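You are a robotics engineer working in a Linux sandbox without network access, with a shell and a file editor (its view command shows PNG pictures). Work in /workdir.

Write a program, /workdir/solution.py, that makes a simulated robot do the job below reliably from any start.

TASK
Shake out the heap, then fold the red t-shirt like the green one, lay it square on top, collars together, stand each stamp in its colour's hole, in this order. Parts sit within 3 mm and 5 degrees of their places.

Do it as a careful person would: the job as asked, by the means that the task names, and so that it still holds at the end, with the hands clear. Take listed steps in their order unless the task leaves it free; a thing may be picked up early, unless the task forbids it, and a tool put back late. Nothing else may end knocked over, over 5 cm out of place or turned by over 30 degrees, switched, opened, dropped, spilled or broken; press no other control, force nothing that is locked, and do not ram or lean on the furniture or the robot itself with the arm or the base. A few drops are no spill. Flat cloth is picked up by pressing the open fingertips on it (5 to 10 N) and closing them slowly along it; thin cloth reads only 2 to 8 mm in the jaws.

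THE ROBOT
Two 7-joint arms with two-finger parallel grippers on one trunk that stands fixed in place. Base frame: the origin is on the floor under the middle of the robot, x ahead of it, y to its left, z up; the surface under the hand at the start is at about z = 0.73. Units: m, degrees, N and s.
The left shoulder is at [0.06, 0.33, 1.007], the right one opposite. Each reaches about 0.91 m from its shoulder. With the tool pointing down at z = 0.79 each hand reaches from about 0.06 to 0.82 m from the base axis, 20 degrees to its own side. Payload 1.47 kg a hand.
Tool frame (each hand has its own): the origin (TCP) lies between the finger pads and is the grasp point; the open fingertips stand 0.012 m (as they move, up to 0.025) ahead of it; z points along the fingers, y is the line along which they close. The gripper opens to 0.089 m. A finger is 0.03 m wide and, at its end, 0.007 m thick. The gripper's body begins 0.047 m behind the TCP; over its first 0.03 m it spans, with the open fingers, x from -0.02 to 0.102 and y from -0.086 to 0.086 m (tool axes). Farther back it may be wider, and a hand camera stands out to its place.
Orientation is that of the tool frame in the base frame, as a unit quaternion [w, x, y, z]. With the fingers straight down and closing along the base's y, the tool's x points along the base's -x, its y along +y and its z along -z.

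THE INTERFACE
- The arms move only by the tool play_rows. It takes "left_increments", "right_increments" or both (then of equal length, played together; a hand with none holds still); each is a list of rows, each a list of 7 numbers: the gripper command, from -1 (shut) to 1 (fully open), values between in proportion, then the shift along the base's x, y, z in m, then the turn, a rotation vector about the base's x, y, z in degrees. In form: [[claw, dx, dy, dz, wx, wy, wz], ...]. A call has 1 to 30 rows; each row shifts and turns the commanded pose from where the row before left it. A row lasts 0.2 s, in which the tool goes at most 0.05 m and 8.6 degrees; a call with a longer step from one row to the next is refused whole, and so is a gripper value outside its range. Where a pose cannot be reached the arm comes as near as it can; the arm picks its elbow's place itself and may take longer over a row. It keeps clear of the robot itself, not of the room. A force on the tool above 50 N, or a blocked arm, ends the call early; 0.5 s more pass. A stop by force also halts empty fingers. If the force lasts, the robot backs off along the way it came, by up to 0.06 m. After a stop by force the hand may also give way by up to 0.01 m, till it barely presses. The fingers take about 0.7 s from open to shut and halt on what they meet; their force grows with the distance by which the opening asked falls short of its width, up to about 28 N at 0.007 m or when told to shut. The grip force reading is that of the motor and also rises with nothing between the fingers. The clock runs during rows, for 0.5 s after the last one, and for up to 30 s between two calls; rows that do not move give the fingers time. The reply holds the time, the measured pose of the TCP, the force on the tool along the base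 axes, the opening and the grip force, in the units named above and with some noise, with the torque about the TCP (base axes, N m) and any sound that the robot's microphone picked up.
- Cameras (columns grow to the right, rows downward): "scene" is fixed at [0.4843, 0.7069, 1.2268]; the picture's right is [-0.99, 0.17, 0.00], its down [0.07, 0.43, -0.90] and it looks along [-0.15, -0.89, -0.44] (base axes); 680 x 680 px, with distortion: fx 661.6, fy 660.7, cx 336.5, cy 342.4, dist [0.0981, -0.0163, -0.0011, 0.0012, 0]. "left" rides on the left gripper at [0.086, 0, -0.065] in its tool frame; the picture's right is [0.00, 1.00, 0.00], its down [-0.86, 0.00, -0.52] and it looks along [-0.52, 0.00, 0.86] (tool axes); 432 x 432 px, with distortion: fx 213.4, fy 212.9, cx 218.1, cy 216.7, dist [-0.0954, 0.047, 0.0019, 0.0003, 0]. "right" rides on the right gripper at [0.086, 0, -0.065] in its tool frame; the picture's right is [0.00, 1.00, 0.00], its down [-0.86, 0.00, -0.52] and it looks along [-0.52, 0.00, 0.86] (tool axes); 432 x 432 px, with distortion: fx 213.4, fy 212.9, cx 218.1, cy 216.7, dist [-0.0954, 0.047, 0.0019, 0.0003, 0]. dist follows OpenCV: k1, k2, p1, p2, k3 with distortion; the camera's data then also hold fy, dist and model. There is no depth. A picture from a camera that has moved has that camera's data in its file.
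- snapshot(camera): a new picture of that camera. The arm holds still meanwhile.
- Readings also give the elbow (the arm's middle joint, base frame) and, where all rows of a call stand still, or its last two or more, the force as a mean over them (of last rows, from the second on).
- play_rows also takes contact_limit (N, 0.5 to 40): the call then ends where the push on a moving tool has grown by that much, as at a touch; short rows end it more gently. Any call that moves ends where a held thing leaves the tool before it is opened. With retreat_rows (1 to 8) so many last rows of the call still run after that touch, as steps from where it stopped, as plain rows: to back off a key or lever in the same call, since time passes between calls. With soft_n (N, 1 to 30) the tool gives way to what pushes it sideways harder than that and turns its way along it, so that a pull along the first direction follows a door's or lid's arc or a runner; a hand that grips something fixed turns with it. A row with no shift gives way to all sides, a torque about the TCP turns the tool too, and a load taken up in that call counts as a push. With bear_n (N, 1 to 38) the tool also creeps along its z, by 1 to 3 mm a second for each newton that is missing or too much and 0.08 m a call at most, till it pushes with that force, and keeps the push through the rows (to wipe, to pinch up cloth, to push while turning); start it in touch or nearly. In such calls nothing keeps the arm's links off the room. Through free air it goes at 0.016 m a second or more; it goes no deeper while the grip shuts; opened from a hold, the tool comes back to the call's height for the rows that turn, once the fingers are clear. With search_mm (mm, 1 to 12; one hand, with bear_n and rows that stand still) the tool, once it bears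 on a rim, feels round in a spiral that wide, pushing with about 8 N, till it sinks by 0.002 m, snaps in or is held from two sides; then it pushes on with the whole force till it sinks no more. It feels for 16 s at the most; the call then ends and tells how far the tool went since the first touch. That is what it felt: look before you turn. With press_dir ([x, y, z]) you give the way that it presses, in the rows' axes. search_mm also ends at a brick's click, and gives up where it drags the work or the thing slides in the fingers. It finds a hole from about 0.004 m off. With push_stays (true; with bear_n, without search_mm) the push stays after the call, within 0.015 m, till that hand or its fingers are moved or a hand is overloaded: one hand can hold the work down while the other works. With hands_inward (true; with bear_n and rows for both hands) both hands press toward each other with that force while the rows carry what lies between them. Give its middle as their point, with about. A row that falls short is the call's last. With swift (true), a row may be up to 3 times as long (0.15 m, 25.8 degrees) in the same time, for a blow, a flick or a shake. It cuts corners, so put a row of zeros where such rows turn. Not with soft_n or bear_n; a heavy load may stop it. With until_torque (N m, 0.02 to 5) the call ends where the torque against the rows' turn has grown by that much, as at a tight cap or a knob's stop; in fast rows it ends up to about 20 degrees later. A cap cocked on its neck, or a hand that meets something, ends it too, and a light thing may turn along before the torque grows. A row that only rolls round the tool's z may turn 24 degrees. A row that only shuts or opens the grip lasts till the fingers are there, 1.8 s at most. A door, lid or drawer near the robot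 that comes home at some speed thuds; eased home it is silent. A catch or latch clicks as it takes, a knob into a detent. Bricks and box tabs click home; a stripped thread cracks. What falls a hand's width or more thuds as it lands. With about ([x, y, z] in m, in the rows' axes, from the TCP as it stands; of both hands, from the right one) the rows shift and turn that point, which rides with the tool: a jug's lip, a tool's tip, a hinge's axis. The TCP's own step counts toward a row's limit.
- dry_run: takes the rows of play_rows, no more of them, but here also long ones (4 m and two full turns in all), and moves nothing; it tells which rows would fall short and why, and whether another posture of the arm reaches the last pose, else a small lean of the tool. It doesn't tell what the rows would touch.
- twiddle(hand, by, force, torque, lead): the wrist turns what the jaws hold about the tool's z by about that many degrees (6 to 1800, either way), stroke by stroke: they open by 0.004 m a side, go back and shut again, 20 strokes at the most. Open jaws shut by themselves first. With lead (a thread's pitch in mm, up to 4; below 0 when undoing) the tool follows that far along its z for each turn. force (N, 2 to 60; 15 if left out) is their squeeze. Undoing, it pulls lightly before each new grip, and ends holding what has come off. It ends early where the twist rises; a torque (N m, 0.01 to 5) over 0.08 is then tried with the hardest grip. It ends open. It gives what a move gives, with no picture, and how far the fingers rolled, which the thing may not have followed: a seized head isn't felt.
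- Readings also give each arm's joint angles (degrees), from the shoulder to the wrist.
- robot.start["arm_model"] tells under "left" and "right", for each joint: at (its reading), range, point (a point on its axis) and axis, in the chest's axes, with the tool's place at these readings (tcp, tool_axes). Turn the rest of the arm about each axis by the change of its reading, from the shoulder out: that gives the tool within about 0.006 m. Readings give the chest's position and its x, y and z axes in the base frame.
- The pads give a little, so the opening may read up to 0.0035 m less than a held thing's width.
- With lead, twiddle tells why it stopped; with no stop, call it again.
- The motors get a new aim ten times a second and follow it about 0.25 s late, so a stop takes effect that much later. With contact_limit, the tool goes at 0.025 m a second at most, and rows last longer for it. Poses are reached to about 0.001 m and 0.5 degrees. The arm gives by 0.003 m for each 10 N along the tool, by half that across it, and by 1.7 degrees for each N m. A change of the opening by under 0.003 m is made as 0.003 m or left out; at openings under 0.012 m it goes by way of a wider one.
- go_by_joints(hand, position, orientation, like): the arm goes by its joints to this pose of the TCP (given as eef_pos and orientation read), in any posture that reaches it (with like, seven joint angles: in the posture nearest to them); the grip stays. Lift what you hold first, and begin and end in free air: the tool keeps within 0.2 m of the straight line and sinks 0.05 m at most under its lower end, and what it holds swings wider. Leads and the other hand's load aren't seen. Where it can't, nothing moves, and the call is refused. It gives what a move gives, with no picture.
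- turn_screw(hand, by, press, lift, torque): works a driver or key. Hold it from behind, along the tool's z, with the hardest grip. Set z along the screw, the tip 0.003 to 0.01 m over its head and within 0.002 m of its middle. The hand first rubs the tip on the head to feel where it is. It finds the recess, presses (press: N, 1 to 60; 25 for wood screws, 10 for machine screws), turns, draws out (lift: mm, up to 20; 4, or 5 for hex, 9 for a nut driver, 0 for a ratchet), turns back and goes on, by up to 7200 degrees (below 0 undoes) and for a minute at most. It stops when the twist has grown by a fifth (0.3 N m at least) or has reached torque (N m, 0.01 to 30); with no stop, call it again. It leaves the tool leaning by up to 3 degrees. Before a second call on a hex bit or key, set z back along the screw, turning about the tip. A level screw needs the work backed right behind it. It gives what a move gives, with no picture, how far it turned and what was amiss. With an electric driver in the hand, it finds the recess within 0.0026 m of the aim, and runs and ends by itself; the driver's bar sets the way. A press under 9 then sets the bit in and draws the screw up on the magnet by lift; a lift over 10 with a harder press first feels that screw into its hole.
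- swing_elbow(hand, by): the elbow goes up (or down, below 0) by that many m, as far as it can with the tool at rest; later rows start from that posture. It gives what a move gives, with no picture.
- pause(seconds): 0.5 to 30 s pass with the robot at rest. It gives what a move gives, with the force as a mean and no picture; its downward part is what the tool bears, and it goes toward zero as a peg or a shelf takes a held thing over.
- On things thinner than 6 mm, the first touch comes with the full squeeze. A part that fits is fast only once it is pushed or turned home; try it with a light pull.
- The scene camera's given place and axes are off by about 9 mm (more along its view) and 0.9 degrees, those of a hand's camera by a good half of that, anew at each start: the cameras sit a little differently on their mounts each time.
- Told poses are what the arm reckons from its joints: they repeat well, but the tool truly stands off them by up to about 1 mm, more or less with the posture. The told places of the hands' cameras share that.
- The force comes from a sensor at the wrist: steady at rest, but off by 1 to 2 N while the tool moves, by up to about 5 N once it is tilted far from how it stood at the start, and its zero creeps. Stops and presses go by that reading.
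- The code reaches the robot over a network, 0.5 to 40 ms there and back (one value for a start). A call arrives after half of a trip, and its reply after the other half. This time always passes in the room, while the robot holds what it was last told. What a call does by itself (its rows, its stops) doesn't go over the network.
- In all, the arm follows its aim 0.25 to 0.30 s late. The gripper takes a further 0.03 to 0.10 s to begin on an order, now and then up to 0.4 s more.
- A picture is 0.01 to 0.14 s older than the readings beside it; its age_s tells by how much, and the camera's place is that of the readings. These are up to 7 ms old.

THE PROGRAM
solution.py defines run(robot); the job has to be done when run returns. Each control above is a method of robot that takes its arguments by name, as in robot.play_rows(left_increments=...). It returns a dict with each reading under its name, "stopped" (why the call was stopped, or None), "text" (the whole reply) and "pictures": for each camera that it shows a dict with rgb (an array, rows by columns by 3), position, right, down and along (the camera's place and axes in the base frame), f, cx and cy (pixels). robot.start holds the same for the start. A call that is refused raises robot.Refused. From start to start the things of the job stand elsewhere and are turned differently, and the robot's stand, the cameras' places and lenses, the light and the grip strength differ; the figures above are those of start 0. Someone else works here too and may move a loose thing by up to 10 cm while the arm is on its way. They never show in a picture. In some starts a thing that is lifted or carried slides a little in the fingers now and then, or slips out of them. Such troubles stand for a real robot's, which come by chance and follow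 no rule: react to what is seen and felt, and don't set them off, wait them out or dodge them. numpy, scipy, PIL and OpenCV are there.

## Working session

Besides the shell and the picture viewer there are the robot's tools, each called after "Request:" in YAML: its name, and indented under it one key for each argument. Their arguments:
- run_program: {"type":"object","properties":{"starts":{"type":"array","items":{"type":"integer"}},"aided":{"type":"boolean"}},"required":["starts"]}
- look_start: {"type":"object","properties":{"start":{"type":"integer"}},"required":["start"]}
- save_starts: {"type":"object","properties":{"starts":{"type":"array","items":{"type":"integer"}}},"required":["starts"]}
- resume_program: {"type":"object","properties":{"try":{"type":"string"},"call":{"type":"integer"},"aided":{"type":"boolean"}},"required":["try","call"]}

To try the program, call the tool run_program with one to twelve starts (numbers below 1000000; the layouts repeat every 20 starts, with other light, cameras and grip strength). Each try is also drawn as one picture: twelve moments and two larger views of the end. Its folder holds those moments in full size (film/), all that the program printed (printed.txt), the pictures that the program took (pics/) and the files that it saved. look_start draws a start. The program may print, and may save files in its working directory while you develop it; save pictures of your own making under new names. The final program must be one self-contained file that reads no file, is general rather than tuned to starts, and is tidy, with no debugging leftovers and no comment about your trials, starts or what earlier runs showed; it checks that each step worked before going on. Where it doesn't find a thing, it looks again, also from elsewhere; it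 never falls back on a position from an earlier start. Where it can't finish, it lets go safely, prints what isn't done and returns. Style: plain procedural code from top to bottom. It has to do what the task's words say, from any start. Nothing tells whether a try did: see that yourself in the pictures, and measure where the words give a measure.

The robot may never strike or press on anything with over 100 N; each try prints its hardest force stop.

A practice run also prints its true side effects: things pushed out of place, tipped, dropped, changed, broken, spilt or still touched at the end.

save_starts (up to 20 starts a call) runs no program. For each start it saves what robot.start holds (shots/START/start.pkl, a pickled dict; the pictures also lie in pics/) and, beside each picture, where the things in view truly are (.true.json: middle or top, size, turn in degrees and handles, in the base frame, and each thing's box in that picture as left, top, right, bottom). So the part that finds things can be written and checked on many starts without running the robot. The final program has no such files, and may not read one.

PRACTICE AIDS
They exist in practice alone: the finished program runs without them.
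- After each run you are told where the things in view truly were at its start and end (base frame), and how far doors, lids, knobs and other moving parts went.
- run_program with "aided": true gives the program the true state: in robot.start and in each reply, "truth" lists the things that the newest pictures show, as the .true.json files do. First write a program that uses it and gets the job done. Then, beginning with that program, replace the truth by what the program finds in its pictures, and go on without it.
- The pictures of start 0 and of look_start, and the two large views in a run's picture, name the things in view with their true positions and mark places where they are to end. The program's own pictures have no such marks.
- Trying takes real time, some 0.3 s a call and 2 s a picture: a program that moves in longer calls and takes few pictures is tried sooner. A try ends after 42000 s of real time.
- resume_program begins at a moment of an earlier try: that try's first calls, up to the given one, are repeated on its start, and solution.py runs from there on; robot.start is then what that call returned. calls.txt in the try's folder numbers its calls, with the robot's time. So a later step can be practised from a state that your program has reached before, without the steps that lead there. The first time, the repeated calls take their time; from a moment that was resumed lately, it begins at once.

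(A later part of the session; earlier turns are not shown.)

```bash
cd /workdir && cat src/a_head.py src/b_motion.py
```

```text
"""Shake out a t-shirt, fold it, lay it on the folded one and stand the stamps in their holes.

The shirt is shaken and drawn out till it lies flat and face down. Its sides are folded onto its
back and its shoulders onto its hem, and it is carried to the green one; where it doesn't lie
neatly there, this is done anew. Then each stamp goes into the hole whose ring has its colour.

A hand's state is (x, y, z, yaw, lean x, lean y, opening): the hand's camera looks toward
`yaw`, the fingers close across that direction and point `lean` degrees off straight down.
"""
import time
from itertools import zip_longest

import cv2
import numpy as np
from scipy.ndimage import map_coordinates
from scipy.optimize import least_squares, linear_sum_assignment
from scipy.spatial.distance import cdist
from scipy.spatial.transform import Rotation

HANDS = ('left', 'right')
DOWN = np.diag([-1.0, 1.0, -1.0])
TABLE = 0.73
WIDE = 0.0888
HOME = {'left': (0.44, 0.40, 1.10), 'right': (0.52, -0.27, 1.12)}
CAMERA = np.array([0.086, 0, -0.065])

STRIP_Z = TABLE + 0.024
RING_RADIUS = 0.020
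RING_PITCH = 0.0462
STAMP_RADIUS = 0.011
STAMP_HEIGHT = 0.056

# Shares of red, green and blue under white light: the six colours, the tray's card and the table.
COLOURS = ('red', 'orange', 'yellow', 'green', 'blue', 'purple')
TINTS = np.array([(0.572, 0.209, 0.219), (0.551, 0.302, 0.147), (0.475, 0.401, 0.124), (0.270, 0.417, 0.313),
                  (0.261, 0.303, 0.436), (0.333, 0.233, 0.434), (0.447, 0.345, 0.208)])
WOOD = np.array([0.383, 0.338, 0.279])

state = {}


def unit(v):
    return np.asarray(v, float) / max(np.linalg.norm(v), 1e-9)


def length(v):
    return np.linalg.norm(v, axis=-1)


def angle(v):
    return float(np.degrees(np.arctan2(v[1], v[0])))


def heading(degrees):
    return np.stack([np.cos(np.radians(degrees)), np.sin(np.radians(degrees))], -1)


def wrap(degrees):
    return (degrees + 180) % 360 - 180


# ---------------------------------------------------------------- moving

def at(xy=None, z=None, yaw=None, lean=None, width=None):
    """A hand's state; what is left out stays as it was."""
    s = np.full(7, np.nan)
    for place, value in ((slice(0, 2), xy), (2, z), (3, yaw), (slice(4, 6), lean), (6, width)):
        if value is not None:
            s[place] = value
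    return s


def filled(first, *changes):
    """The states that follow from a first one by a series of changes."""
    states = [first]
    for change in changes:
        states.append(np.where(np.isnan(change), states[-1], change))
    return np.array(states)


def frame(s):
    lean = Rotation.from_rotvec(s[..., [5, 4, 4]] * [1, -1, 0], degrees=True)
    return (lean * Rotation.from_rotvec(s[..., 3:4] * [0, 0, 1], degrees=True)).as_matrix() @ DOWN


def reading(hand, name):
    return np.array(state['reply'][hand + '_' + name], float)


def tool_axes(hand):
    return Rotation.from_quat(np.roll(reading(hand, 'orientation'), -1)).as_matrix()


def measured(hand, near):
    """The state that the hand reads, with the opening and the nearest yaw of `near`."""
    axes = tool_axes(hand)
    lean = unit(axes[:2, 2]) * np.degrees(np.arccos(np.clip(-axes[2, 2], -1, 1)))
    level = Rotation.from_rotvec([-lean[1], lean[0], 0], degrees=True).apply(axes[:, 0])
    return np.array([*reading(hand, 'eef_pos'), near[3] + wrap(angle(-level) - near[3]), *lean, near[6]])


def call(name, **arguments):
    state['reply'] = getattr(state['robot'], name)(**arguments)
    return state['reply']


def keeps_off_wall(states):
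    """Tells whether the right arm keeps off the wall along some states, even if its elbow strays a little."""
    joints, gaps = reading('right', 'joint angles') + np.outer((-2, 0, 2), (1, 0, -1, 0, 0, 0, 0)), []
    for s in states:
        joints = step_toward('right', joints, np.tile(s, (3, 1)))
        gaps.append((arm_balls('right', joints)[0][..., 1] - BALL_RADII).min() - state['wall'])
    return min(gaps) > min(gaps[0], 0) - 0.012


def go(*legs, **options):
    """Moves along straight legs, each {hand: state}; tells whether the end was reached.

    A leg may also give its least number of `rows`, or the longest `step` of a row.
    """
    hands = [h for h in HANDS if any(h in leg for leg in legs)]
    track = {h: [state['aim'][h]] for h in hands}
    for leg in legs:
        ends = {h: filled(track[h][-1], leg.get(h, at())) for h in hands}
        step = leg.get('step', 0.048)
        need = max(max(length((b - a)[:3]) / step, length((b - a)[3:6]) / (160 * max(step, 0.048)))
                   for a, b in ends.values())
        rows = max(leg.get('rows', 1), int(np.ceil(need)))
        for h, (a, b) in ends.items():
            track[h] += list(np.linspace(a, b, rows + 1)[1:])
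    if 'right' in track and not keeps_off_wall(track['right']):
        note('GUARD', track['right'][0], track['right'][-1], reading('right', 'joint angles'))
        return False
    for first in range(0, len(track[hands[0]]) - 1, 30):
        part = {h: np.array(track[h][first:first + 31]) for h in hands}
        rows = {}
        for h, s in part.items():
            turns = Rotation.from_matrix(frame(s[1:]) @ frame(s[:-1]).transpose(0, 2, 1)).as_rotvec(degrees=True)
            rows[h + '_increments'] = np.c_[np.clip(2 * s[1:, 6] / WIDE - 1, -1, 1),
                                            np.diff(s[:, :3], axis=0), turns].tolist()
        try:
            reply = call('play_rows', **rows, **options)
        except state['robot'].Refused:
            return False
        short = bool(reply['stopped']) or 'out of reach' in reply['text']
        for h, s in part.items():
            nearest = s[np.argmin(length(s[:, :3] - reading(h, 'eef_pos')))]
            state['aim'][h] = measured(h, nearest) if short else s[-1]
        if short:
            return False
    return True


def shoulder(hand):
    return np.array(state['model'][hand]['point'][0]) + state['chest']


def reach_lean(hand, xy, z):
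    """The least lean, away from the shoulder or toward it, at which the arm reaches a place with ease."""
    away = np.asarray(xy) - shoulder(hand)[:2]
    leans = np.arange(-30.0, 65.0)
    cos, sin = heading(leans).T
    out = length(away) - 0.076 * cos - 0.247 * sin
    wrist = np.hypot(out, z - shoulder(hand)[2] + 0.247 * cos - 0.076 * sin)
    return unit(away) * leans[np.argmin(np.maximum(wrist - 0.61, 0) + np.maximum(0.16 - out, 0) + 1e-5 * np.abs(leans))]


# ---------------------------------------------------------------- choosing postures

TOOL_BALLS = np.array([[0, 0, -0.25], [0, 0, -0.17], [0, 0, -0.10], [0, 0.045, -0.06],
                       [0, -0.045, -0.06], [0.088, 0, -0.078], [-0.036, 0, -0.085], [0, 0, 0]])
BALL_RADII = np.array([0.08, 0.065, 0.06, 0.08, 0.06, 0.05, 0.05, 0.045, 0.045, 0.042, 0.03, 0.03, 0.03, 0.028, 0.025])
ELBOW_TO_WALL = 0.14
ARM_TO_ARM = 0.01
SWIVELS = (0, 14, -14, 28, -28, 42, -42, 58, -58)
SWING = np.array([0.06, 0.15, 0.3, 0.5, 0.7, 0.85, 0.94, 1.0])
CLEAR_Z = TABLE + 0.14


def arm_pose(hand, joints):
    """For many sets of joint angles: the TCP, the tool's axes and each joint's point and axis."""
    model = state['model'][hand]
    axes, origin = np.tile(np.eye(3), (len(joints), 1, 1)), np.tile(state['chest'], (len(joints), 1))
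    points, directions = [], []
    for point, axis, change in zip(np.array(model['point']), np.array(model['axis']), (joints - model['at']).T):
        points.append(axes @ point + origin)
        directions.append(axes @ axis)
        axes = axes @ Rotation.from_rotvec(np.outer(change, axis), degrees=True).as_matrix()
        origin = points[-1] - axes @ point
    tcp = axes @ model['tcp'] + origin
    return tcp, axes @ np.array(model['tool_axes']).T, np.stack(points, 1), np.stack(directions, 1)


def step_toward(hand, joints, states):
    """One least-norm step of the joints toward the states, as the robot's own solver takes it."""
    tcp, axes, points, directions = arm_pose(hand, joints)
    jacobian = np.concatenate([np.cross(directions, tcp[:, None] - points), directions], 2)
    error = np.c_[states[:, :3] - tcp, Rotation.from_matrix(frame(states) @ axes.transpose(0, 2, 1)).as_rotvec()]
    push = np.linalg.solve(jacobian.transpose(0, 2, 1) @ jacobian + 1e-4 * np.eye(6), error[..., None])
    return joints + np.clip(np.degrees(jacobian @ push)[..., 0], -30, 30)


def postures(hand, states, swivels):
    """The joint angles that reach the states with the elbow swung aside by so many degrees."""
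    signs = np.array([1, 1, 1] if hand == 'right' else [-1, 1, -1])
    bearings = np.array([angle(s[:2] - shoulder(hand)[:2]) for s in states])
    joints = np.tile([0.0, 10, 0, 105, 0, 85, 0], (len(states), 1))
    joints[:, 0], joints[:, 6] = signs[0] * bearings, signs[0] * wrap(bearings + 180 - states[:, 3])
    for _ in range(6):
        joints = step_toward(hand, joints * [1, 1, 0, 1, 1, 1, 1], states)
    line = arm_pose(hand, joints)[2][:, 5] - shoulder(hand)
    swing = Rotation.from_rotvec(line * (swivels / length(line))[:, None], degrees=True)
    upper = (swing * Rotation.from_euler('ZYZ', signs * joints[:, :3], degrees=True)).as_euler('ZYZ', degrees=True)
    flipped = np.abs(wrap(upper[:, :1] - bearings[:, None])) > 90
    upper = signs * wrap(np.where(flipped, upper * (1, -1, 1) + (180, 0, 180), upper))
    for rounds in range(9):
        joints = step_toward(hand, np.c_[upper, joints[:, 3:]] if rounds < 5 else joints, states)
    return wrap(joints)


def arm_balls(hand, joints):
    """Balls that cover the arm, and the room (m) left to the wall, the table, the robot itself and its limits."""
    tcp, axes, points, directions = arm_pose(hand, joints)
    top, elbow, wrist = points[:, 1], points[:, 3], points[:, 5]
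    links = np.stack([(top + elbow) / 2, elbow, elbow - 0.06 * directions[:, 3], (2 * elbow + wrist) / 3,
                      (elbow + 2 * wrist) / 3, wrist - 0.045 * directions[:, 5], wrist + 0.045 * directions[:, 5]], 1)
    balls = np.concatenate([links, tcp[:, None] + TOOL_BALLS @ axes.transpose(0, 2, 1)], 1)
    low, high = np.array(state['model'][hand]['range']).T
    return balls, np.min([(balls[..., 1] - BALL_RADII).min(1) - state['wall'],
                          (balls[..., 2] - BALL_RADII)[:, :-1].min(1) - TABLE,
                          (length(balls[..., :2]) - BALL_RADII).min(1),
                          (length(balls[:, 9:, :2] - shoulder(hand)[:2]) - BALL_RADII[9:]).min(1) - 0.06,
                          0.003 * (np.minimum(joints - low, high - joints).min(1) - 5),
                          0.643 - length(wrist - top)], 0)


def rehearse_swing(hand, start, end):
    """The balls along the joints' straight ways between postures, and the least room on each way."""
    start, end = np.broadcast_arrays(start, end)
    balls, room = arm_balls(hand, (start + (end - start) * SWING[:, None, None]).reshape(-1, 7))
    balls, room = balls.reshape(len(SWING), len(start), -1, 3), room.reshape(len(SWING), -1)
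    first, tips = arm_pose(hand, start)[0], balls[:, :, -1]
    astray = length(tips - first - (tips[-1] - first) * SWING[:, None, None])
    height = (balls[..., 2] - BALL_RADII).min(2) - TABLE - STAMP_HEIGHT
    sinking = np.minimum(first[:, 2], tips[-1, :, 2]) - tips[..., 2]
    return list(balls), np.min([room + 0.01 * (1 - SWING[:, None]), 0.2 - astray, height, 0.045 - sinking], (0, 1))


def home(hand):
    """The state and the posture in which a hand waits."""
    s = at(HOME[hand][:2], HOME[hand][2], 180, (0, 0), WIDE)
    return s, postures(hand, s[None], np.zeros(1))[0]


def clear_of_work(hand, s):
    """The state near `s` from which a hand can swing home."""
    return np.r_[s[0], np.clip(s[1], HOME[hand][1] - 0.68, HOME[hand][1] + 0.68), max(s[2], CLEAR_Z), s[3:]]


def rehearse(hand, ways, wary):
    """Tries each way with the arm's model, from several postures, with the swings to it and home again.

    `wary` is how far the shoulder has to keep from its singular posture, near which the elbow strays.
    Gives for each trial: the way's number, the first posture, the balls along it and the least room.
    """
    number = np.repeat(np.arange(len(ways)), len(SWIVELS))
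    states = np.array([[*way, clear_of_work(hand, way[-1])] for way in ways])[number]
    first = joints = postures(hand, states[:, 0], np.tile(SWIVELS, len(ways)))
    coming, room = rehearse_swing(hand, reading(hand, 'joint angles'), first)
    track = []
    for a, b in zip(states.transpose(1, 0, 2), states.transpose(1, 0, 2)[1:]):
        steps = int(max(length((b - a)[:, :3]).max() / 0.1, length((b - a)[:, 3:6]).max() / 24)) + 1
        for quarter in np.array_split(np.linspace(a, b, 4 * steps + 1)[1:], 4):
            for between in quarter:
                before, joints = joints, step_toward(hand, joints, between)
                singular = np.hypot(np.sin(np.radians(joints[:, 1])), np.cos(np.radians(joints[:, 2])))
                room = np.min([room, 0.005 * (20 - np.abs(joints - before).max(1)), 0.15 * (singular - wary)], 0)
            balls, free = arm_balls(hand, joints)
            room = np.min([room, free, 0.5 * (balls[:, 1, 1] - state['wall'] - ELBOW_TO_WALL)], 0)
            track.append(balls)
    leaving, free = rehearse_swing(hand, joints, home(hand)[1])
    # The left arm comes first and leaves last.
    if hand == 'left':
        track = coming + coming[-1:] * len(SWING) + track + track[-1:] * len(SWING) + leaving
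    else:
        track = coming[:1] * len(SWING) + coming + track + leaving + leaving[-1:] * len(SWING)
    return number, first, np.stack(track, 1), np.minimum(room, free)


def best_plan(ways, costs=None, wary=0.2):
    """Of each hand's possible ways (rows of states, all equally long) the roomiest set.

    Gives its room and {hand: (way, first posture)}; a hand without ways keeps still.
    """
    trials = {}
    for h in HANDS:
        if h in ways:
            number, first, balls, room = rehearse(h, ways[h], wary)
            travel = np.abs(first - reading(h, 'joint angles'))[:, :3].max(1)
            worth = np.minimum(room, 0.04) + 0.05 * room - 2e-5 * travel
            worth -= (np.asarray(costs[h])[number] if costs else 0) + (room < 0)
            ranks = np.argsort(np.argsort(-worth.reshape(-1, len(SWIVELS)), 1), 1).ravel()
            keep = np.argsort(0.01 * ranks - worth)[:70 if len(ways) == 2 else 300]
            trials[h] = number[keep], first[keep], balls[keep], room[keep], worth[keep]
        else:
            trials[h] = None, None, arm_balls(h, reading(h, 'joint angles')[None])[0][None], np.ones(1), np.zeros(1)
    left, right = trials['left'], trials['right']
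    gaps = np.inf
    for a, b in zip_longest(left[2].swapaxes(0, 1), right[2].swapaxes(0, 1),
                            fillvalue=min(left[2], right[2], key=np.size)[:, 0]):
        gaps = np.minimum(gaps, cdist(a.reshape(-1, 3), b.reshape(-1, 3)))
    gaps = gaps.reshape(len(left[2]), len(BALL_RADII), len(right[2]), -1) - BALL_RADII - BALL_RADII[:, None, None]
    apart = gaps.min((1, 3)) - ARM_TO_ARM
    worth = left[4][:, None] + right[4] + np.minimum(apart, 0.04) + 0.05 * apart - (apart < 0)
    picks = dict(zip(HANDS, np.unravel_index(np.argmax(worth), worth.shape)))
    room = min(apart[picks['left'], picks['right']], *(trials[h][3][picks[h]] for h in HANDS))
    state['worth'] = worth.max()
    return room, {h: (np.array(ways[h][trials[h][0][picks[h]]]), trials[h][1][picks[h]]) for h in ways}


def swing(hand, s, joints):
    """Takes an arm by its joints to a state; tells whether it got there in the posture asked."""
    try:
        reply = call('go_by_joints', hand=hand, position=s[:3].tolist(), like=joints.tolist(),
                     orientation=np.roll(Rotation.from_matrix(frame(s)).as_quat(), 1).tolist())
    except state['robot'].Refused:
        return False
    s = np.r_[s[:6], state['aim'][hand][6]]
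    state['aim'][hand] = measured(hand, s) if reply['stopped'] else s
    return not reply['stopped'] and length(reading(hand, 'elbow') - arm_pose(hand, joints[None])[2][0, 3]) < 0.03


def begin_plan(plan):
    """Sets the fingers and swings the arms to the first states of their ways."""
    openings = {h: at(width=way[0, 6]) for h, (way, _) in plan.items() if abs(way[0, 6] - state['aim'][h][6]) > 0.003}
    if openings:
        go(openings)
    return all(swing(h, plan[h][0][0], plan[h][1]) for h in HANDS if h in plan)


def go_home(*hands):
    """Lifts the hands clear of the table and swings the arms home, the right one first."""
    clear = {h: clear_of_work(h, state['aim'][h]) for h in hands}
    if any(length(s - state['aim'][h]) > 0.005 for h, s in clear.items()):
        go({h: at(z=s[2]) for h, s in clear.items()}, clear)
    for hand in sorted(hands, reverse=True):
        for z in (TABLE + 0.22, TABLE + 0.3, HOME[hand][2]):
            if swing(hand, *home(hand)):
                break
            go({hand: at(z=z)})
```

```bash
cd /workdir && cat src/c_see.py dev/wrap.py
```

```text
# ---------------------------------------------------------------- seeing

def snapshot(hand):
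    picture = dict(state['robot'].snapshot(camera=hand)['pictures'][hand])
    picture['told'] = np.array(picture['position']), np.array([picture['right'], picture['down'], picture['along']])
    picture['white'] = state['white'].get(hand)
    return corrected(picture, state['mount'][hand])


def corrected(picture, mount):
    """The picture with its camera put right by a shift (m) and a turn (rad) in the camera's axes."""
    place, axes = picture['told']
    return dict(picture, place=place + mount[:3] @ axes, axes=Rotation.from_rotvec(mount[3:]).as_matrix() @ axes)


def project(picture, xy, z):
    """The pixels (column, row) at which places show; far off the picture where they can't."""
    xy = np.asarray(xy, float)
    points = np.concatenate([xy, np.broadcast_to(z, xy.shape[:-1])[..., None]], -1)
    seen = (points - picture['place']) @ picture['axes'].T
    depth = np.maximum(seen[..., 2], 1e-3)
    x, y = seen[..., 0] / depth, seen[..., 1] / depth
    k1, k2, p1, p2, k3 = picture['dist']
    r2 = x * x + y * y
    gain = 1 + r2 * (k1 + r2 * (k2 + r2 * k3))
    u = picture['cx'] + picture['f'] * (x * gain + 2 * p1 * x * y + p2 * (r2 + 2 * x * x))
    v = picture['cy'] + picture['fy'] * (y * gain + p1 * (r2 + 2 * y * y) + 2 * p2 * x * y)
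    return np.where((r2 < 3)[..., None], np.stack([u, v], -1), -1e4)


def colours_at(picture, xy, z):
    """The colours that a picture shows at a two-dimensional array of places."""
    pixels = project(picture, xy, z).astype(np.float32)
    return cv2.remap(picture['rgb'].astype(np.float32), pixels[..., 0], pixels[..., 1], cv2.INTER_LINEAR)


def grid(low, high, step):
    return np.stack(np.meshgrid(np.arange(low[0], high[0], step), np.arange(low[1], high[1], step), indexing='ij'), -1)


def leanings(rgb, white):
    """How far each colour departs from the table's toward each of the tints."""
    balanced = np.asarray(rgb) / white + 0.01
    return (balanced / balanced.sum(-1, keepdims=True) - WOOD) @ (TINTS - WOOD).T / length(TINTS - WOOD)


def dye(picture, places, z, colour):
    """How strongly (0 to 1) a picture shows a colour at each of the places."""
    toward = leanings(colours_at(picture, places, z), picture['white'])
    own = toward[..., COLOURS.index(colour)]
    return np.clip(own / 0.1 - 0.5, 0, 1) * (own == toward.max(-1))


def shows(picture, places, z, colour):
    return dye(picture, places, z, colour) > 0.55


def patches(mask):
    """The connected parts of a mask, the largest first."""
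    _, labels, stats, _ = cv2.connectedComponentsWithStats(mask.astype(np.uint8))
    return [labels == 1 + k for k in np.argsort(-stats[1:, cv2.CC_STAT_AREA])[:12]]


def ring_scores(picture, around, span, step, blur):
    """For the places near a place: how much whiter it is just outside a ring about them than inside it."""
    reach = step * round(0.025 / step)
    off = (length(grid((-reach, -reach), (reach + step / 2,) * 2, step)) - RING_RADIUS) / blur
    edge = off * np.exp(-off ** 2 / 2) * (off < (reach - RING_RADIUS) / blur)
    edge /= np.where(edge > 0, edge[edge > 0].sum(), -edge[edge < 0].sum())
    places = grid(np.array(around) - span - reach, np.array(around) + span + reach, step)
    view = colours_at(picture, places, STRIP_Z)
    scores = cv2.filter2D(np.sqrt(view.min(-1) / max(np.percentile(view.min(-1), 98), 1)), -1, edge)
    scores[cv2.erode(view.max(-1), np.ones(edge.shape)) == 0] = 0
    inner = slice(len(edge) // 2, -(len(edge) // 2))
    return places[inner, inner], scores[inner, inner]


def ring_near(picture, guess):
    """The middle of the coloured ring that lies on white near a place, or None."""
    places, scores = ring_scores(picture, guess, 0.012, 0.0004, 0.0012)
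    weights = np.maximum(scores - 0.85 * scores.max(), 0) + 1e-12
    middle = np.average(places.reshape(-1, 2), 0, weights.ravel())
    rays = np.array([RING_RADIUS - 0.003, RING_RADIUS + 0.003])[:, None, None] * heading(np.arange(0, 360, 2))
    inside, outside = colours_at(picture, middle + rays, STRIP_Z).min(-1).reshape(2, 18, 10).mean(-1)
    return middle if np.sum(outside > 1.15 * inside + 1) >= 15 else None


def find_rings(picture, around, span):
    """The row of six rings near a place: {colour: middle} and the strip's white, or None."""
    step = 0.002
    places, scores = ring_scores(picture, around, span, step, 0.002)
    peaks = np.argwhere((scores == cv2.dilate(scores, np.ones((11, 11)))) & (scores > 0.05))
    best, row = 0.05, None
    for a in peaks:
        for b in peaks[np.abs(length(peaks - a) * step / (5 * RING_PITCH) - 1) < 0.09]:
            cells = np.linspace(a, b, 6)
            weakest = map_coordinates(scores, cells.T, order=1).min()
            if weakest > best:
                best, row = weakest, places[0, 0] + cells * step
    if row is None or sum(ring_near(picture, middle) is not None for middle in row) < 4:
        return None
    between = (row[1:] + row[:-1])[:, None] / 2 + np.outer((-0.014, 0.014), heading(angle(row[-1] - row[0]) + 90))
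    white = np.median(colours_at(picture, between, STRIP_Z), (0, 1))
    tints = np.median(colours_at(picture, row[:, None] + 0.016 * heading(np.arange(0, 360, 20)), STRIP_Z), 1)
    order = linear_sum_assignment(leanings(tints, white).T[:6], maximize=True)[1]
    return dict(zip(COLOURS, row[order])), white


def look(hand, target, z, distance, turn=0):
    """A picture of a place from above, past the fingers, or None.

    The hand is turned by `turn` from the arm's easiest yaw, as far as the arm allows.
    """
    away = unit(np.asarray(target) - shoulder(hand)[:2])
    sight = np.array([-np.sin(np.radians(15)), 0, np.cos(np.radians(15))])
    ways, costs = [], []
    for extra in (0, -20, 20, -45, 45):
        for lean in (0, -12, 12, 24, 36):
            yaw = angle(away) + 180 + turn + extra
            s = at((0, 0), 0, yaw, lean * away - 15 * heading(yaw), WIDE)
            s[:3] = np.r_[target, z] - frame(s) @ (distance * sight + CAMERA)
            ways.append(s[None])
            costs.append(2e-4 * abs(extra) + 5e-4 * abs(lean))
    room, plan = best_plan({hand: ways}, {hand: costs})
    note('look', hand, target, room, plan[hand][0][0], plan[hand][1].round())
    if room < 0:
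        return None
    picture = snapshot(hand) if begin_plan(plan) and go({hand: at(), 'rows': 2}) else None
    go_home(hand)
    return picture


def strip_middle():
    return np.mean(list(state['rings'].values()), 0)


def tray_pose():
    """The tray's middle, and the direction of its row of holes from purple to red."""
    row = angle(state['rings']['red'] - state['rings']['purple'])
    return np.r_[strip_middle() + 0.117 * heading(row - 90), row]


def find_tray():
    """Looks for the tray's row of rings, from one place after another."""
    targets = [(0.42, -0.22), (0.42, -0.05), (0.60, -0.22), (0.35, -0.30), (0.55, 0.10)]
    for target in ([strip_middle()] if 'rings' in state else []) + targets:
        picture = look('right', target, STRIP_Z, 0.42)
        found = picture and find_rings(picture, target, 0.35)
        if found:
            rings, state['white']['right'] = found
            for colour, guess in rings.items():
                middle = ring_near(picture, guess)
                rings[colour] = guess if middle is None else middle
            state['rings'] = rings
            return dict(picture, white=found[1])
    return None


def beside_tray():
    """The middle of the table's part beyond the tray, where the stamps wait."""
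    return strip_middle() + (0.24, -0.13)


def find_wall():
    """The y at which the table ends on the right."""
    picture = look('right', beside_tray(), TABLE, 0.42)
    if picture is None:
        return state['wall']
    places = grid(beside_tray() - (0.08, 0.45), beside_tray() + (0.08, 0), 0.002)
    view = colours_at(picture, places, TABLE) / picture['white']
    return places[0, np.argmax(np.mean(view[..., 0] > 1.18 * view[..., 2], 0) > 0.5), 1]


def calibrate(hand):
    """Finds how a hand's camera truly sits, from the rings as seen from several sides."""
    sightings = []
    views = (0.02, 0.52, 0), (0, 0.25, -90), (0, 0.25, 90), (0.16, 0.36, -30), (-0.14, 0.36, -30)
    for aside, distance, turn in views:
        picture = look(hand, strip_middle() + (0, aside), STRIP_Z, distance, turn if hand == 'right' else -turn)
        found = picture and find_rings(picture, strip_middle(), 0.25)
        if found:
            state['white'][hand] = found[1]
            middles = [ring_near(picture, guess) for guess in found[0].values()]
            sightings += [(picture, k, project(picture, middle, STRIP_Z))
                          for k, middle in enumerate(middles) if middle is not None]
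    if len(sightings) < 20:
        return False

    def errors(guess):
        off = [project(corrected(picture, guess[:6]), guess[6 + 2 * k:8 + 2 * k], STRIP_Z) - pixel
               for picture, k, pixel in sightings]
        return np.r_[np.ravel(off), 0.4 * guess[:6] / np.repeat([0.005, 0.008], 3)]

    fit = least_squares(errors, np.r_[state['mount'][hand], np.ravel(list(state['rings'].values()))], x_scale=0.001)
    note('calibrate', hand, len(sightings), fit.x[:6], np.std(fit.fun), fit.x[6:8], fit.x[-2:])
    if np.std(fit.fun) > 0.8:
        return False
    state['mount'][hand] = fit.x[:6]
    state['rings'] = dict(zip(COLOURS, fit.x[6:].reshape(6, 2)))
    return True


# ================= development only
import pickle as _pickle
np.set_printoptions(precision=4, suppress=True, linewidth=250)
def note(*a):
    with open('log.txt', 'a') as f:
        print('  *', *[round(v, 4) if isinstance(v, float) else v for v in a], file=f)
class Logged:
    def __init__(s, robot):
        s.robot, s.start, s.Refused, s.n, s.t, s.truth = robot, robot.start, robot.Refused, 0, robot.start.get('t', 0), {}
        s.keep(robot.start)
        note('began', time.time())
    def keep(s, r):
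        for th in r.get('truth', []):
            s.truth[th['name']] = th
    def __getattr__(s, name):
        def f(**kw):
            t = time.time()
            try:
                r = getattr(s.robot, name)(**kw)
            except s.Refused as e:
                note('REFUSED', name, e); raise
            s.n += 1
            s.keep(r)
            with open('calls.pkl', 'ab') as o:
                _pickle.dump((name, kw, {k: v for k, v in r.items() if k != 'pictures'}, {k: state.get(k) for k in ('mount', 'white', 'wall', 'rings')}), o)
            with open('log.txt', 'a') as o:
                if 't' in r:
                    n = max([len(v) for k, v in kw.items() if k.endswith('increments')] + [0])
                    print('#%d %s n=%d t=%.1f dt=%.1f real=%.0f' % (s.n, name, n, r['t'], r['t'] - s.t, time.time() - t),
                          *[f"| {h[0]} {np.array(r[h+'_eef_pos'])} w={r[h+'_width']} F={r[h+'_force']} J={np.round(r[h+'_joint angles']).astype(int).tolist()}"
                            for h in HANDS if kw.get('hand') == h or h + '_increments' in kw], file=o)
                    s.t = r['t']
                    for line in r['text'].split('\n'):
                        if not line.startswith(('t:', 'left_', 'right_', 'chest', 'left joints allow', 'right joints allow')):
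                            print('   >', line, file=o)
                else:
                    print('#%d SNAP %s' % (s.n, kw.get('camera')), file=o)
            return r
        return f
def guarded(job, robot):
    import traceback
    robot = Logged(robot)
    try:
        job(robot)
    except Exception:
        note('CRASH', traceback.format_exc()); print('CRASH', traceback.format_exc()[-300:])
    note('ended', time.time())
```

```bash
cd /workdir && cat src/e_cloth.py
```

```text
# ---------------------------------------------------------------- handling cloth
#
# A hold is (place, closing direction, route). A route's rows are (x, y, height, turn): where the
# fingertips go after the pinch, how high over the table, and how far the hand has turned by then.

BITE = 0.036
PILE_TILTS = (-14, -7, 0, 7, 14, 24)
NEAT, PASSABLE = 1.0, 1.35
TIME_FOR_SHIRT = 26000


def fingertips_at(xy, height, yaw, lean, width):
    cos, sin = heading(length(lean))
    return at(xy - 0.024 * sin * unit(lean), TABLE + height + 0.024 * cos + 0.012 * sin, yaw, lean, width)


def cloth_way(hand, hold, yaw, tilt, bed):
    """The states of one hand: high over the cloth, coming down on it, shut on it, and along its route."""
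    place, _, route = hold
    ahead = heading(yaw)
    lean = np.clip(1.3 * reach_lean(hand, place, TABLE + 0.08) @ ahead - tilt, -35, 35)
    corner = 0.010 * np.clip(lean / 14, -1, 1)
    states = [fingertips_at(place + corner * ahead, height, yaw, lean * ahead, width)
              for height, width in ((0.13, BITE), (0.09, BITE), (bed + 0.024, BITE), (bed, BITE), (bed + 0.012, 0))]
    for *xy, height, turn in route:
        ahead = heading(yaw + turn)
        lean = reach_lean(hand, xy, TABLE + height + 0.024) - tilt * ahead
        states.append(fingertips_at(xy + corner * ahead, height, yaw + turn, lean, 0))
    return np.array(states)


def cloth_plan(options, bed=0.001, slack=45, tilts=(0,)):
    """Of several options, each {hand: hold}, the plan that suits the arms best; or None.

    The fingers close up to `slack` degrees off the hold's direction, or farther off where nothing else works.
    """
    plans = []
    for holds in options:
        ways, costs = {h: [] for h in holds}, {h: [] for h in holds}
        for h, hold in holds.items():
            for off in np.linspace(-slack, slack, 5):
                for yaw in (hold[1] + off - 90, hold[1] + off + 90):
                    for tilt in tilts:
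                        ways[h].append(cloth_way(h, hold, yaw, tilt, bed))
                        costs[h].append(3e-4 * abs(off) + 4e-4 * length(ways[h][-1][2, 4:6]))
        room, plan = best_plan(ways, costs)
        note('option', room, state['worth'], {h: (w[3], j.round()) for h, (w, j) in plan.items()})
        if room > 0:
            plans.append((state['worth'], plan, holds))
    if not plans and slack < 40:
        return cloth_plan(options, bed, slack + 18, tilts)
    return max(plans, key=lambda entry: entry[0], default=(0, None, None))[1:]


def legs(plan, part, shifts=None):
    """The legs of `go` for a slice of a plan's states."""
    ways = {h: way[part] + (shifts[h] if shifts else 0) for h, (way, _) in plan.items()}
    return [dict(zip(ways, states)) for states in zip(*ways.values())]


def holding(hand):
    return state['aim'][hand][6] < 0.001 < reading(hand, 'width')


def pinch(shirt, plan, holds):
    """Pinches the cloth as planned, if it still lies as it was seen; tells whether all hands hold it."""
    if not begin_plan(plan) or not go(*legs(plan, slice(1, 2)), {'rows': 2}):
        return False
    for hand, (place, _, _) in holds.items():
        places = place + grid((-0.03, -0.03), (0.031, 0.031), 0.005)
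        to_cloth, to_print = (length(places[..., None, :] - shirt[part]).min(-1, initial=1)
                              for part in ('cloth', 'print'))
        red = shows(snapshot(hand), places, TABLE + 0.004, 'red')
        differ = np.mean((red != (to_cloth < CELL)) & (to_print > 0.015))
        note('differ', hand, differ)
        # Where a new look has led to the same place again, the cloth only stands high there.
        if differ > 0.3 and all(length(place - doubted) > 0.02 for doubted in state['doubted']):
            state['doubted'].append(place)
            return False
    state['doubted'] = []
    near, low, raised = legs(plan, slice(2, 5))
    unloaded = {h: reading(h, 'force')[2] for h in plan}
    if not go(near, dict(low, rows=2)):
        return False
    for _ in range(int((min(s[2] for s in low.values()) - TABLE - 0.02) / 0.0015)):
        light = [h for h in plan if reading(h, 'force')[2] < unloaded[h] + 2]
        if light:
            go({h: at(z=state['aim'][h][2] - 0.0015) for h in light})
    shut = {h: at(z=state['aim'][h][2] + 0.002, width=0) for h in plan}
    return go(dict(shut, rows=2), {'rows': 2}, raised) and all(holding(h) for h in plan)


def let_go(strokes):
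    """Opens the hands, strokes the pinched edge over by each one's shift and leaves."""
    state['held at'] = state['aim'][min(strokes)][:2]
    go({h: at(width=0.028) for h in strokes}, {'rows': 2},
       {h: at(state['aim'][h][:2] + shift) for h, shift in strokes.items()})
    go_home(*strokes)


def give_up_hold():
    """After a failed move: lays down on the free part of the table whatever is still held."""
    held = [h for h in HANDS if holding(h)][:1]
    others = [h for h in HANDS if h not in held]
    go({h: at(width=0.04) for h in others}, {'rows': 2})
    go_home(*others)
    for hand in held:
        if state['aim'][hand][2] > TABLE + 0.2 or state['aim'][hand][1] < strip_middle()[1] + 0.04:
            free = state['shirt place'] = work_pose()[:2] - 0.08
            for xy, z in ((state['aim'][hand][:2], 1.25), (free, 1.25), (free, TABLE + 0.08)):
                go({hand: at(xy, z, None, reach_lean(hand, xy, z))})
        go({hand: at(width=0.04)}, {'rows': 2})
        go_home(hand)


def across_hands():
    return angle(state['aim']['left'][:2] - state['aim']['right'][:2])


def shake(hands):
    direction = heading(across_hands() - 90 if len(hands) == 2 else 50)
    strokes = [dict({h: at(state['aim'][h][:2] + side * direction) for h in hands}, step=0.14)
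               for side in (0.05, -0.05, 0.05, -0.05, 0)]
    return go(*strokes, {'rows': 10 if len(hands) == 2 else 1}, swift=True)


def handle(shirt, options, goal, hang=0, stretch=0.0, stroke=0.025, **planning):
    """Pinches the shirt and takes it along the best of the options' routes, which leave it near `goal`.

    With `hang`, so many rows of the route come after the shirt is stretched and shaken.
    Tells whether that went well; gives None where the arms can follow none of the routes.
    """
    plan, holds = cloth_plan(options, **planning)
    if plan is None:
        return None
    done = pinch(shirt, plan, holds)
    if done:
        state['shirt place'] = goal
    done = done and go(*legs(plan, slice(5, -hang or None)))
    if done and stretch:
        apart = {h: at(state['aim'][h][:2] + side * stretch * heading(across_hands()))
                 for h, side in zip(HANDS, (1, -1))}
        go(dict(apart, step=0.005), contact_limit=2.5)
        note('stretched', length(state['aim']['left'][:2] - state['aim']['right'][:2]))
    if done and hang:
        shifts = {h: np.r_[(state['aim'][h] - way[-hang - 1])[:2], np.zeros(5)] for h, (way, _) in plan.items()}
        done = all(holding(h) for h in plan) and shake(plan) and go(*legs(plan, slice(-hang, None), shifts))
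    if not done or not all(holding(h) for h in plan):
        give_up_hold()
        return False
    let_go({h: stroke * unit(route[-1][:2] - route[-2][:2]) for h, (_, _, route) in holds.items()})
    return True


# ---------------------------------------------------------------- spreading the shirt

def inward(shirt, tip):
    """The direction in which the cloth lies from a place on its rim."""
    return unit(shirt['cloth'][length(shirt['cloth'] - tip) < 0.035].mean(0) - tip)


def edge_hold(shirt, tip, route, depth=0.013):
    """A hold on the rim, whose route is given for the rim's place."""
    way_in = inward(shirt, tip)
    route = np.array(route, float)
    route[:, :2] += depth * heading(angle(way_in) + route[:, 3])
    return tip + depth * way_in, angle(way_in), route


def farthest(shirt, place):
    return shirt['rim'][np.argmax(length(shirt['rim'] - place))]


def nearest(shirt, place):
    return shirt['rim'][np.argmin(length(shirt['rim'] - place))]


def shake_into_rope(shirt, tips, depth, bed):
    """Shakes the shirt by one of some places on its rim and lays it down as a long rope."""
    end = np.array([0.46, work_pose()[1] + 0.32])
    start = end - (0.04, 0.53)
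    route = [(*start, 0.52, 0), (*(end - (0, 0.05)), 0.05, 0), (*end, 0.02, 0)]
    holds = [edge_hold(shirt, tip, [(*(2 * tip + start) / 3, 0.2, 0)] + route, depth) for tip in tips]
    return handle(shirt, [{'left': hold} for hold in holds], end - (0, 0.21), hang=2, bed=bed, slack=60)


def hang_and_lay(shirt, pairs, hanging, stretch, first, last, aside=0.0, stroke=0.025):
    """Lifts the shirt by a pair of places (left, right), stretches and shakes it, and draws it out on the table.

    `hanging` is how far it hangs down; it is drawn out from `first` to `last` along the work area's first axis.
    """
    options, work, drop = [], work_pose(), hanging + 0.025
    high, start, low, end = placed(work, np.c_[(0.5 * first, first, last - 0.07 * np.sign(last), last), [aside] * 4])
    for left, right in pairs:
        middle, half, line = (left + right) / 2, length(left - right) / 2, angle(left - right)
        turn = wrap(work[2] - line)
        stations = [(middle + (high - middle) * share, 0.06 + (drop - 0.06) * share, turn * share)
                    for share in np.linspace(0, 1, 5)]
        stations += [(start, drop - 0.02, turn), (low, 0.05, turn), (end, 0.010, turn)]
        routes = [[(*(centre + side * half * heading(line + by)), height, by) for centre, height, by in stations]
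                  for side in (1, -1)]
        if abs(turn) < 130:
            options.append({h: edge_hold(shirt, tip, route) for h, tip, route in zip(HANDS, (left, right), routes)})
    return handle(shirt, options, work[:2], hang=3, stretch=stretch, stroke=stroke, bed=0.002)


def over_tray(shirt):
    return np.sum(np.abs(local(tray_pose(), shirt['cloth'])).max(1) < 0.15) > 150


def take_off_tray(shirt):
    """Lifts the shirt off the tray by its middle and lays it on the free part of the table."""
    place = shirt['cloth'][np.argmin(length(shirt['cloth'] - shirt['cloth'].mean(0)))]
    free = work_pose()[:2] - (0.06, 0.08)
    route = np.array([(*place, 0.2, 0), (*place, 0.42, 0), (*(free - (0, 0.08)), 0.42, 0), (*free, 0.05, 0)])
    return handle(shirt, [{hand: (place, 0, route)} for hand in HANDS], free, bed=0.029, slack=72)


def outermost(shirt, ahead):
    """The two places on the rim that lie farthest to the left and right, `ahead` along the work area's first axis."""
    return [shirt['rim'][np.argmax(local(work_pose(), shirt['rim']) @ (ahead, side))] for side in (1, -1)]


def apex_and_end(shirt):
    """For a shirt that was laid by two far corners: the corner that trailed, and the nearer of the two."""
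    ends = outermost(shirt, 0.5)
    apex = shirt['rim'][np.argmin(shirt['rim'] @ heading(angle(ends[0] - ends[1]) - 90))]
    return apex, min(ends, key=lambda end: abs(length(end - apex) - 0.3))


def both_ways(a, b):
    return [(a, b), (b, a)]


def spreading_steps(shirt, history):
    """The steps that may spread the shirt further, the most promising first."""
    area, hems, collar, last = shirt['area'], shirt['hems'], shirt['collar'] is not None, history[-1]
    fresh = {step: step != last and history[-4:].count(step) < 2 for step in ('side', 'hem', 'shoulders')}
    to_turn_over = len(shirt['print']) > 300 and history[-2:] != ['side'] * 2
    clean_side = area > 0.115 and collar and 1 in hems or area > 0.09 and shirt['misfit'] < 0.007
    fitting = {'tray': over_tray(shirt),
               'side': clean_side and (fresh['side'] or to_turn_over),
               'hem': len(hems) == 2 and (area > 0.11 or last == 'diagonal') and fresh['hem'],
               'shoulders': collar and (area > 0.095 or last == 'diagonal') and fresh['shoulders'],
               'tail': last in ('corner', 'shoulders') and 0.28 < length(np.subtract(*outermost(shirt, -1.25))) < 0.35,
               'corner': last == 'diagonal' and area > 0.045,
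               'diagonal': history[-2:] == ['rope'] * 2,
               'rope': last != 'failed rope',
               'deep rope': True}
    return [step for step, fits in fitting.items() if fits]


def spreading_step(shirt, step):
    """Takes one step; tells whether it went well, or gives None where the arms can't take it."""
    if step == 'tray':
        return take_off_tray(shirt)
    if step == 'side':
        pair = [nearest(shirt, placed(shirt['pose'], point)) for point in (HEM, SLEEVE)]
        return hang_and_lay(shirt, [pair], 0.41, 0.012, -0.27, 0.15, stroke=0.045)
    if step == 'hem':
        pair = [nearest(shirt, hem) for hem in shirt['hems'].values()]
        return hang_and_lay(shirt, both_ways(*pair), 0.43, 0.025, 0.295, -0.175)
    if step == 'shoulders':
        pair = [nearest(shirt, placed(shirt['collar'], SHOULDER * (side, 1))) for side in (1, -1)]
        return hang_and_lay(shirt, both_ways(*pair), 0.40, 0.012, -0.22, 0.22)
    if step == 'tail':
        return hang_and_lay(shirt, both_ways(*outermost(shirt, -1.25)), 0.44, 0.025, -0.24, 0.24)
    if step == 'corner':
        return hang_and_lay(shirt, both_ways(*apex_and_end(shirt)), 0.44, 0.04, -0.24, 0.24)
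    tip = farthest(shirt, state.get('held at', shirt['cloth'].mean(0)))
    if step == 'diagonal':
        return hang_and_lay(shirt, [(farthest(shirt, tip), tip)], 0.31, 0.04, -0.215, 0.135, aside=0.04)
    if step == 'rope':
        return shake_into_rope(shirt, [tip], 0.013, 0.003)
    return shake_into_rope(shirt, shirt['rim'][::len(shirt['rim']) // 4], 0.028, 0.008)


def lies_spread(shirt):
    """Tells whether the shirt lies flat and face down in the work area, with its collar toward the tray.

    Its far edge and sleeve may be turned back a little.
    """
    work, pose = work_pose(), shirt['pose']
    in_place = abs(wrap(pose[2] - work[2] + 183)) < 14 and length(placed(pose, CHEST) - work[:2]) < 0.13
    across, far = local(pose, shirt['rim'])[:, 0], edges(shirt, pose, np.linspace(0.03, 0.21, 4))[1]
    note('SIDES', across.max(), across.min(), far)
    wide = across.max() > 0.225 and across.min() < -0.15 and np.abs(far - 0.143).max() < 0.03
    return in_place and wide and shirt['misfit'] < 0.007 and len(shirt['print']) < 300


def spread_shirt():
    """Shakes the shirt out till it lies spread; gives it as it lies then, or None."""
    history = ['']
    for _ in range(20):
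        shirt = see_shirt()
        if shirt is None:
            return None
        survey(shirt)
        note('SHIRT', len(history) - 1, history[-1], 'area', shirt['area'], 'print', len(shirt['print']), shirt['pose'], 'misfit', shirt['misfit'], 'hems', list(shirt['hems']), 'collar', shirt['collar'] is not None)
        if history[-1] == 'side' and lies_spread(shirt):
            return shirt
        for step in spreading_steps(shirt, history):
            done = spreading_step(shirt, step)
            note('STEP', step.replace(' ', '_'), done)
            if done is not None:
                history.append(step.split()[-1] if done else 'failed ' + step)
                break
    return None


# ---------------------------------------------------------------- folding

def fold_side(shirt, pose, side, creases):
    """Folds one side, with its sleeve, over onto the back: so far from the middle line at the hem and at the cuff."""
    holds = []
    for point, way_in, crease in zip((HEM + (0, 0.017), CUFF), ((-1, 0), (-1, -0.1)), creases):
        way_in = unit(placed(pose, np.multiply(way_in, (side, 1))) - pose[:2])
        place = nearest(shirt, placed(pose, point * (side, 1))) + 0.011 * way_in
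        across, up = local(pose, place) * (side, 1)
        radius = 0.9 * (across - crease)
        route = [(*placed(pose, (side * (across - radius + (radius - 0.012) * cos), up)),
                  0.016 + 0.8 * (radius - 0.02) * sin, 0)
                 for cos, sin in heading(np.array([40, 75, 110, 145, 180]))]
        holds.append((place, angle(way_in), np.array(route)))
    return handle(shirt, [dict(zip(HANDS, holds))], placed(pose, CHEST), slack=30)


def end_of(shirt, toward, inset):
    """The pose of one end of the narrow shirt, two places to hold as seen from there, and the shirt's length."""
    box, size = box_of(shirt, toward)
    sides = edges(shirt, box, [size[1] / 2 - 0.036])[:, 0]
    end = np.r_[placed(box, ((sides[0] - sides[1]) / 2, size[1] / 2)), box[2]]
    rim, half = local(end, shirt['rim']), max(sides.mean() - 0.014, 0.064)
    depth = np.mean([rim[np.abs(rim[:, 0] - across) < 0.004, 1].max(initial=-0.03) for across in (half, -half)])
    return end, np.array([(half, depth - inset), (-half, depth - inset)]), size[1]


def end_holds(end, places, stations):
    """The holds that take two places (left, right) on an end, as seen from that end, along some stations.

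    A station is (x, y, height, turn) for the middle of that end.
    """
    holds = {}
    for hand, place in zip(HANDS, places):
        route = [(*placed((x, y, end[2] + turn), place), height, turn) for x, y, height, turn in stations]
        holds[hand] = placed(end, place), end[2], np.array(route)
    return holds


def fold_in_half(shirt, toward):
    """Draws the narrow shirt within reach by its shoulders and lays them over onto its hem."""
    end, places, span = end_of(shirt, toward, 0.015)
    draw = max(min(placed(end, (0, -span))[1] - 0.26, end[1] - strip_middle()[1] + 0.04) / 0.94, -0.035)
    stations = [(*placed(end, (across, up)), height, 0) for across, up, height in
                ((0, draw / 2, 0.08), (0, draw, 0.12), (-0.003, draw - 0.10, 0.105), (-0.006, draw - 0.19, 0.085),
                 (-0.009, draw - 0.295, 0.065), (-0.012, draw - 0.364, 0.028))]
    note('HALF', 'M', 0.025, end, places.ravel(), span, draw)
    options = [end_holds(end, pair, stations) for pair in both_ways(*places)]
    return handle(shirt, options, placed(end, (0, draw - 0.29)), slack=16, tilts=PILE_TILTS)


def carry_to_pile(shirt, toward, green):
    """Lifts the folded shirt by its fold and lays it on the green one, its collar first."""
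    end, places, _ = end_of(shirt, toward, 0.011)
    pile, half = green['pose'], green['size'][1] / 2
    turn = wrap(pile[2] + 180 - end[2])
    free = np.array([max(placed(pile, (0, half - 0.01))[0], 0.4), max(end[1], strip_middle()[1] + 0.12)])
    stations = [(*(end[:2] + (free - end[:2]) * share), height, turn * by)
                for share, by, height in ((0.1, 0, 0.10), (0.4, 0.3, 0.21), (0.7, 0.65, 0.28), (1, 1, 0.30))]
    stations += [(*placed(pile, (across, half + ahead)), height, turn) for across, ahead, height in
                 ((-0.035, 0.011, 0.30), (-0.006, 0.011, 0.295), (0.006, 0.011, 0.285),
                  (0.006, 0.011, 0.265), (0.006, 0.011, 0.24), (0.006, 0.011, 0.24),
                  (0.005, -0.048, 0.195), (0.003, -0.155, 0.10), (0.002, 0.007 - 2 * half, 0.045))]
    return handle(shirt, [end_holds(end, places, stations)], pile[:2], bed=0.004, slack=16, tilts=PILE_TILTS)


def make_fold(shirt, fold, *arguments):
    """Makes a fold, anew where the pinch missed; gives the shirt as it lies then, or None."""
    for _ in range(3):
        before = len(shirt['cloth'])
        done = fold(shirt, *arguments)
        note('STEP', fold.__name__.replace('fold_side', 'fold').replace('fold_in_half', 'half'), done)
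        shirt = None if done is None else see_shirt()
        if shirt is None or len(shirt['cloth']) < 0.9 * before:
            return shirt
    return None


def fold_sides(shirt, width):
    """Folds both sides onto the back; gives the narrow shirt if it came out straight and so wide, or None."""
    pose, ups = shirt['pose'], np.linspace(0.02, 0.38, 7)
    far, near = width / 2 - np.array([(0.003, 0.017), (0.003, 0.010)])
    shirt = make_fold(shirt, fold_side, pose, -1, far)
    if shirt is None:
        return None
    pose, misfit = align(shirt, pose)
    off = edges(shirt, pose, ups)[1] - np.linspace(*far, len(ups))
    note('FOLDED', 1, pose, misfit, off)
    if misfit > 0.009 or np.abs(off).max() > 0.02:
        return None
    shirt = make_fold(shirt, fold_side, pose, 1, near)
    if shirt is None:
        return None
    off = edges(shirt, pose, ups).sum(0) - np.linspace(*(far + near), len(ups))
    note('FOLDED', 2, box_of(shirt, pose[2]), off, len(shirt['print']))
    return shirt if np.abs(off).max() < 0.025 and abs(box_of(shirt, pose[2])[1][1] - NECK[1]) < 0.025 else None


def lies_folded(shirt, toward, green):
    """Tells whether the shirt lies on the table in about the green one's size, with its print up."""
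    size = box_of(shirt, toward)[1]
    note('FOLDED', 3, box_of(shirt, toward), len(shirt['print']))
    face_up = len(shirt['print']) > 0.45 * len(green['print'])
    return np.abs(size - green['size']).max() < 0.03 and face_up and not over_tray(shirt)


def untidiness(red, green, pile):
    """How far the red shirt is from lying neatly on the green one, which lies at `pile`; up to 1 is neat."""
    rim, size = local(pile, red['rim']), green['size'] + 0.009
    beyond = np.r_[rim.max(0), -rim.min(0)] - np.tile(size, 2) / 2
    prints = local(pile, red['print'].mean(0)) - local(green['pose'], green['print'].mean(0))
    faults = [np.abs(beyond).max() / 0.014,
              np.abs(red['size'] - size).max() / 0.017,
              abs(wrap(red['pose'][2] - pile[2])) / 4,
              (1 - len(red['cloth']) * CELL ** 2 / red['size'].prod()) / 0.135,
              np.abs((local(pile, red['collar']) - (0, size[1] / 2)) / (0.017, 0.032)).max(),
              length(prints) / 0.022,
              (beyond[1] - prints[1]) / 0.013,
              (1 - len(red['print']) / len(green['print'])) / 0.4]
    note('LAID', np.round(faults, 2), beyond, red['size'], prints)
    return max(faults)


def lay_on_pile(shirt, toward):
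    """Lays the folded shirt on the green one; gives how untidily it lies there, or None if it doesn't."""
    for _ in range(3):
        green = shirt and find_tray() and see_pile('green')
        if not green or not lies_folded(shirt, toward, green):
            return None
        tray = tray_pose()
        note('PILE', green['pose'], green['size'])
        done = carry_to_pile(shirt, toward, green)
        note('STEP', 'pile', done)
        if done is None:
            return None
        if done:
            red = find_tray() and see_pile('red')
            pile = np.r_[placed(tray_pose(), local(tray, green['pose'][:2])),
                         green['pose'][2] + tray_pose()[2] - tray[2]]
            return red and untidiness(red, green, pile)
        shirt = see_shirt()
    return None


def fold_shirt():
    """Spreads and folds the shirt and lays it on the green one, anew till it lies there neatly.

    Gives how untidily it lies there in the end, or None if it doesn't.
    """
    deadline = time.time() + TIME_FOR_SHIRT
    for patience in range(14):
        note('ROUND', patience)
        spread = spread_shirt()
        green = spread and find_tray() and see_pile('green')
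        narrow = green and fold_sides(spread, green['size'][0])
        folded = narrow and make_fold(narrow, fold_in_half, spread['pose'][2])
        fault = folded and lay_on_pile(folded, spread['pose'][2])
        if fault and fault < min(NEAT + 0.05 * patience, PASSABLE) or time.time() > deadline:
            break
    return fault
```

```bash
cd /workdir && ls; ls -d */028* 2>/dev/null | head -20; cat tmp/g5.py; cat tmp/g6.py
```

```text
__pycache__
dev
pics
runs
shots
solution.py
src
start0
tmp
runs/028_start202
runs/028_start203
runs/028_start204
runs/028_start205
runs/028_start206
runs/028_start207
runs/028_start208
runs/028_start209
runs/028_start210
runs/028_start211
runs/028_start212
runs/028_start213
"""End states from a run's last picture: g5.py RUN"""
import sys; sys.path.insert(0,'/workdir/dev')
from off import *
t=[]
for d in sorted(glob.glob(f'runs/{sys.argv[1]}_start*')):
    f=sorted(glob.glob(d+'/pics/*.png'), key=lambda f:int(os.path.basename(f).split('_')[0]))[-1]
    n=int(d.split('start')[-1]); c=np.array([0.367,-0.245-0.2*(n%20==13)])
    im=bgr(colours_at(load(f),grid(c-0.165,c+0.165,0.001),0.766))[::-1,::-1]
    im=np.uint8(255*(im/255.)**0.75); cv2.putText(im,str(n),(3,16),0,0.6,(0,255,255),2); t.append(im)
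sheet([t[i:i+4] for i in range(0,len(t),4)],'tmp/b.png',310)
"""Collects the stamp phase's pictures of a clean run, with the camera put right."""
import sys; sys.path.insert(0,'/workdir/dev')
import off
from off import *
a=np.radians(31.2); C=np.array([[0,1,0],[-np.cos(a),0,-np.sin(a)],[-np.sin(a),0,np.cos(a)]])
out={}
for d in sorted(glob.glob(f'runs/{sys.argv[1]}_start*')):
    n=int(d.split('start')[-1])
    fs=[f for f in sorted(glob.glob(d+'/pics/*_right.png'), key=lambda f:int(os.path.basename(f).split('_')[0]))][1:]
    state.clear(); state.update(mount={h:np.zeros(6) for h in HANDS}, white={})
    it=iter(fs)
    def get(f): return dict(load(f,state['mount']['right']), white=state['white'].get('right'), name=os.path.basename(f)[:-10])
    off.look=lambda *a: get(next(it))
    assert find_tray() and calibrate('right')
    P=[get(f) for f in fs[6:]]
    for p in P:
        R=p['told'][1].T@C; p['R']=R; p['tcp']=p['told'][0]-R@CAMERA
    k=[i for i,p in enumerate(P) if abs(p['tcp'][2]-0.84)<0.002 and length(p['tcp'][:2]-state['rings']['yellow'])<0.012]
    P=P[k[0]-4:]
    for p in P:
        p['kind']='held' if abs(p['tcp'][2]-0.86)<0.003 else 'close' if abs(p['tcp'][2]-0.837)<0.002 else 'look'
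    out[n]=(P,dict(state['rings']))
    print(n,''.join(p['kind'][0] for p in P))
pickle.dump(out,open(f'/tmp/stamps_{sys.argv[1]}.pkl','wb'))
```

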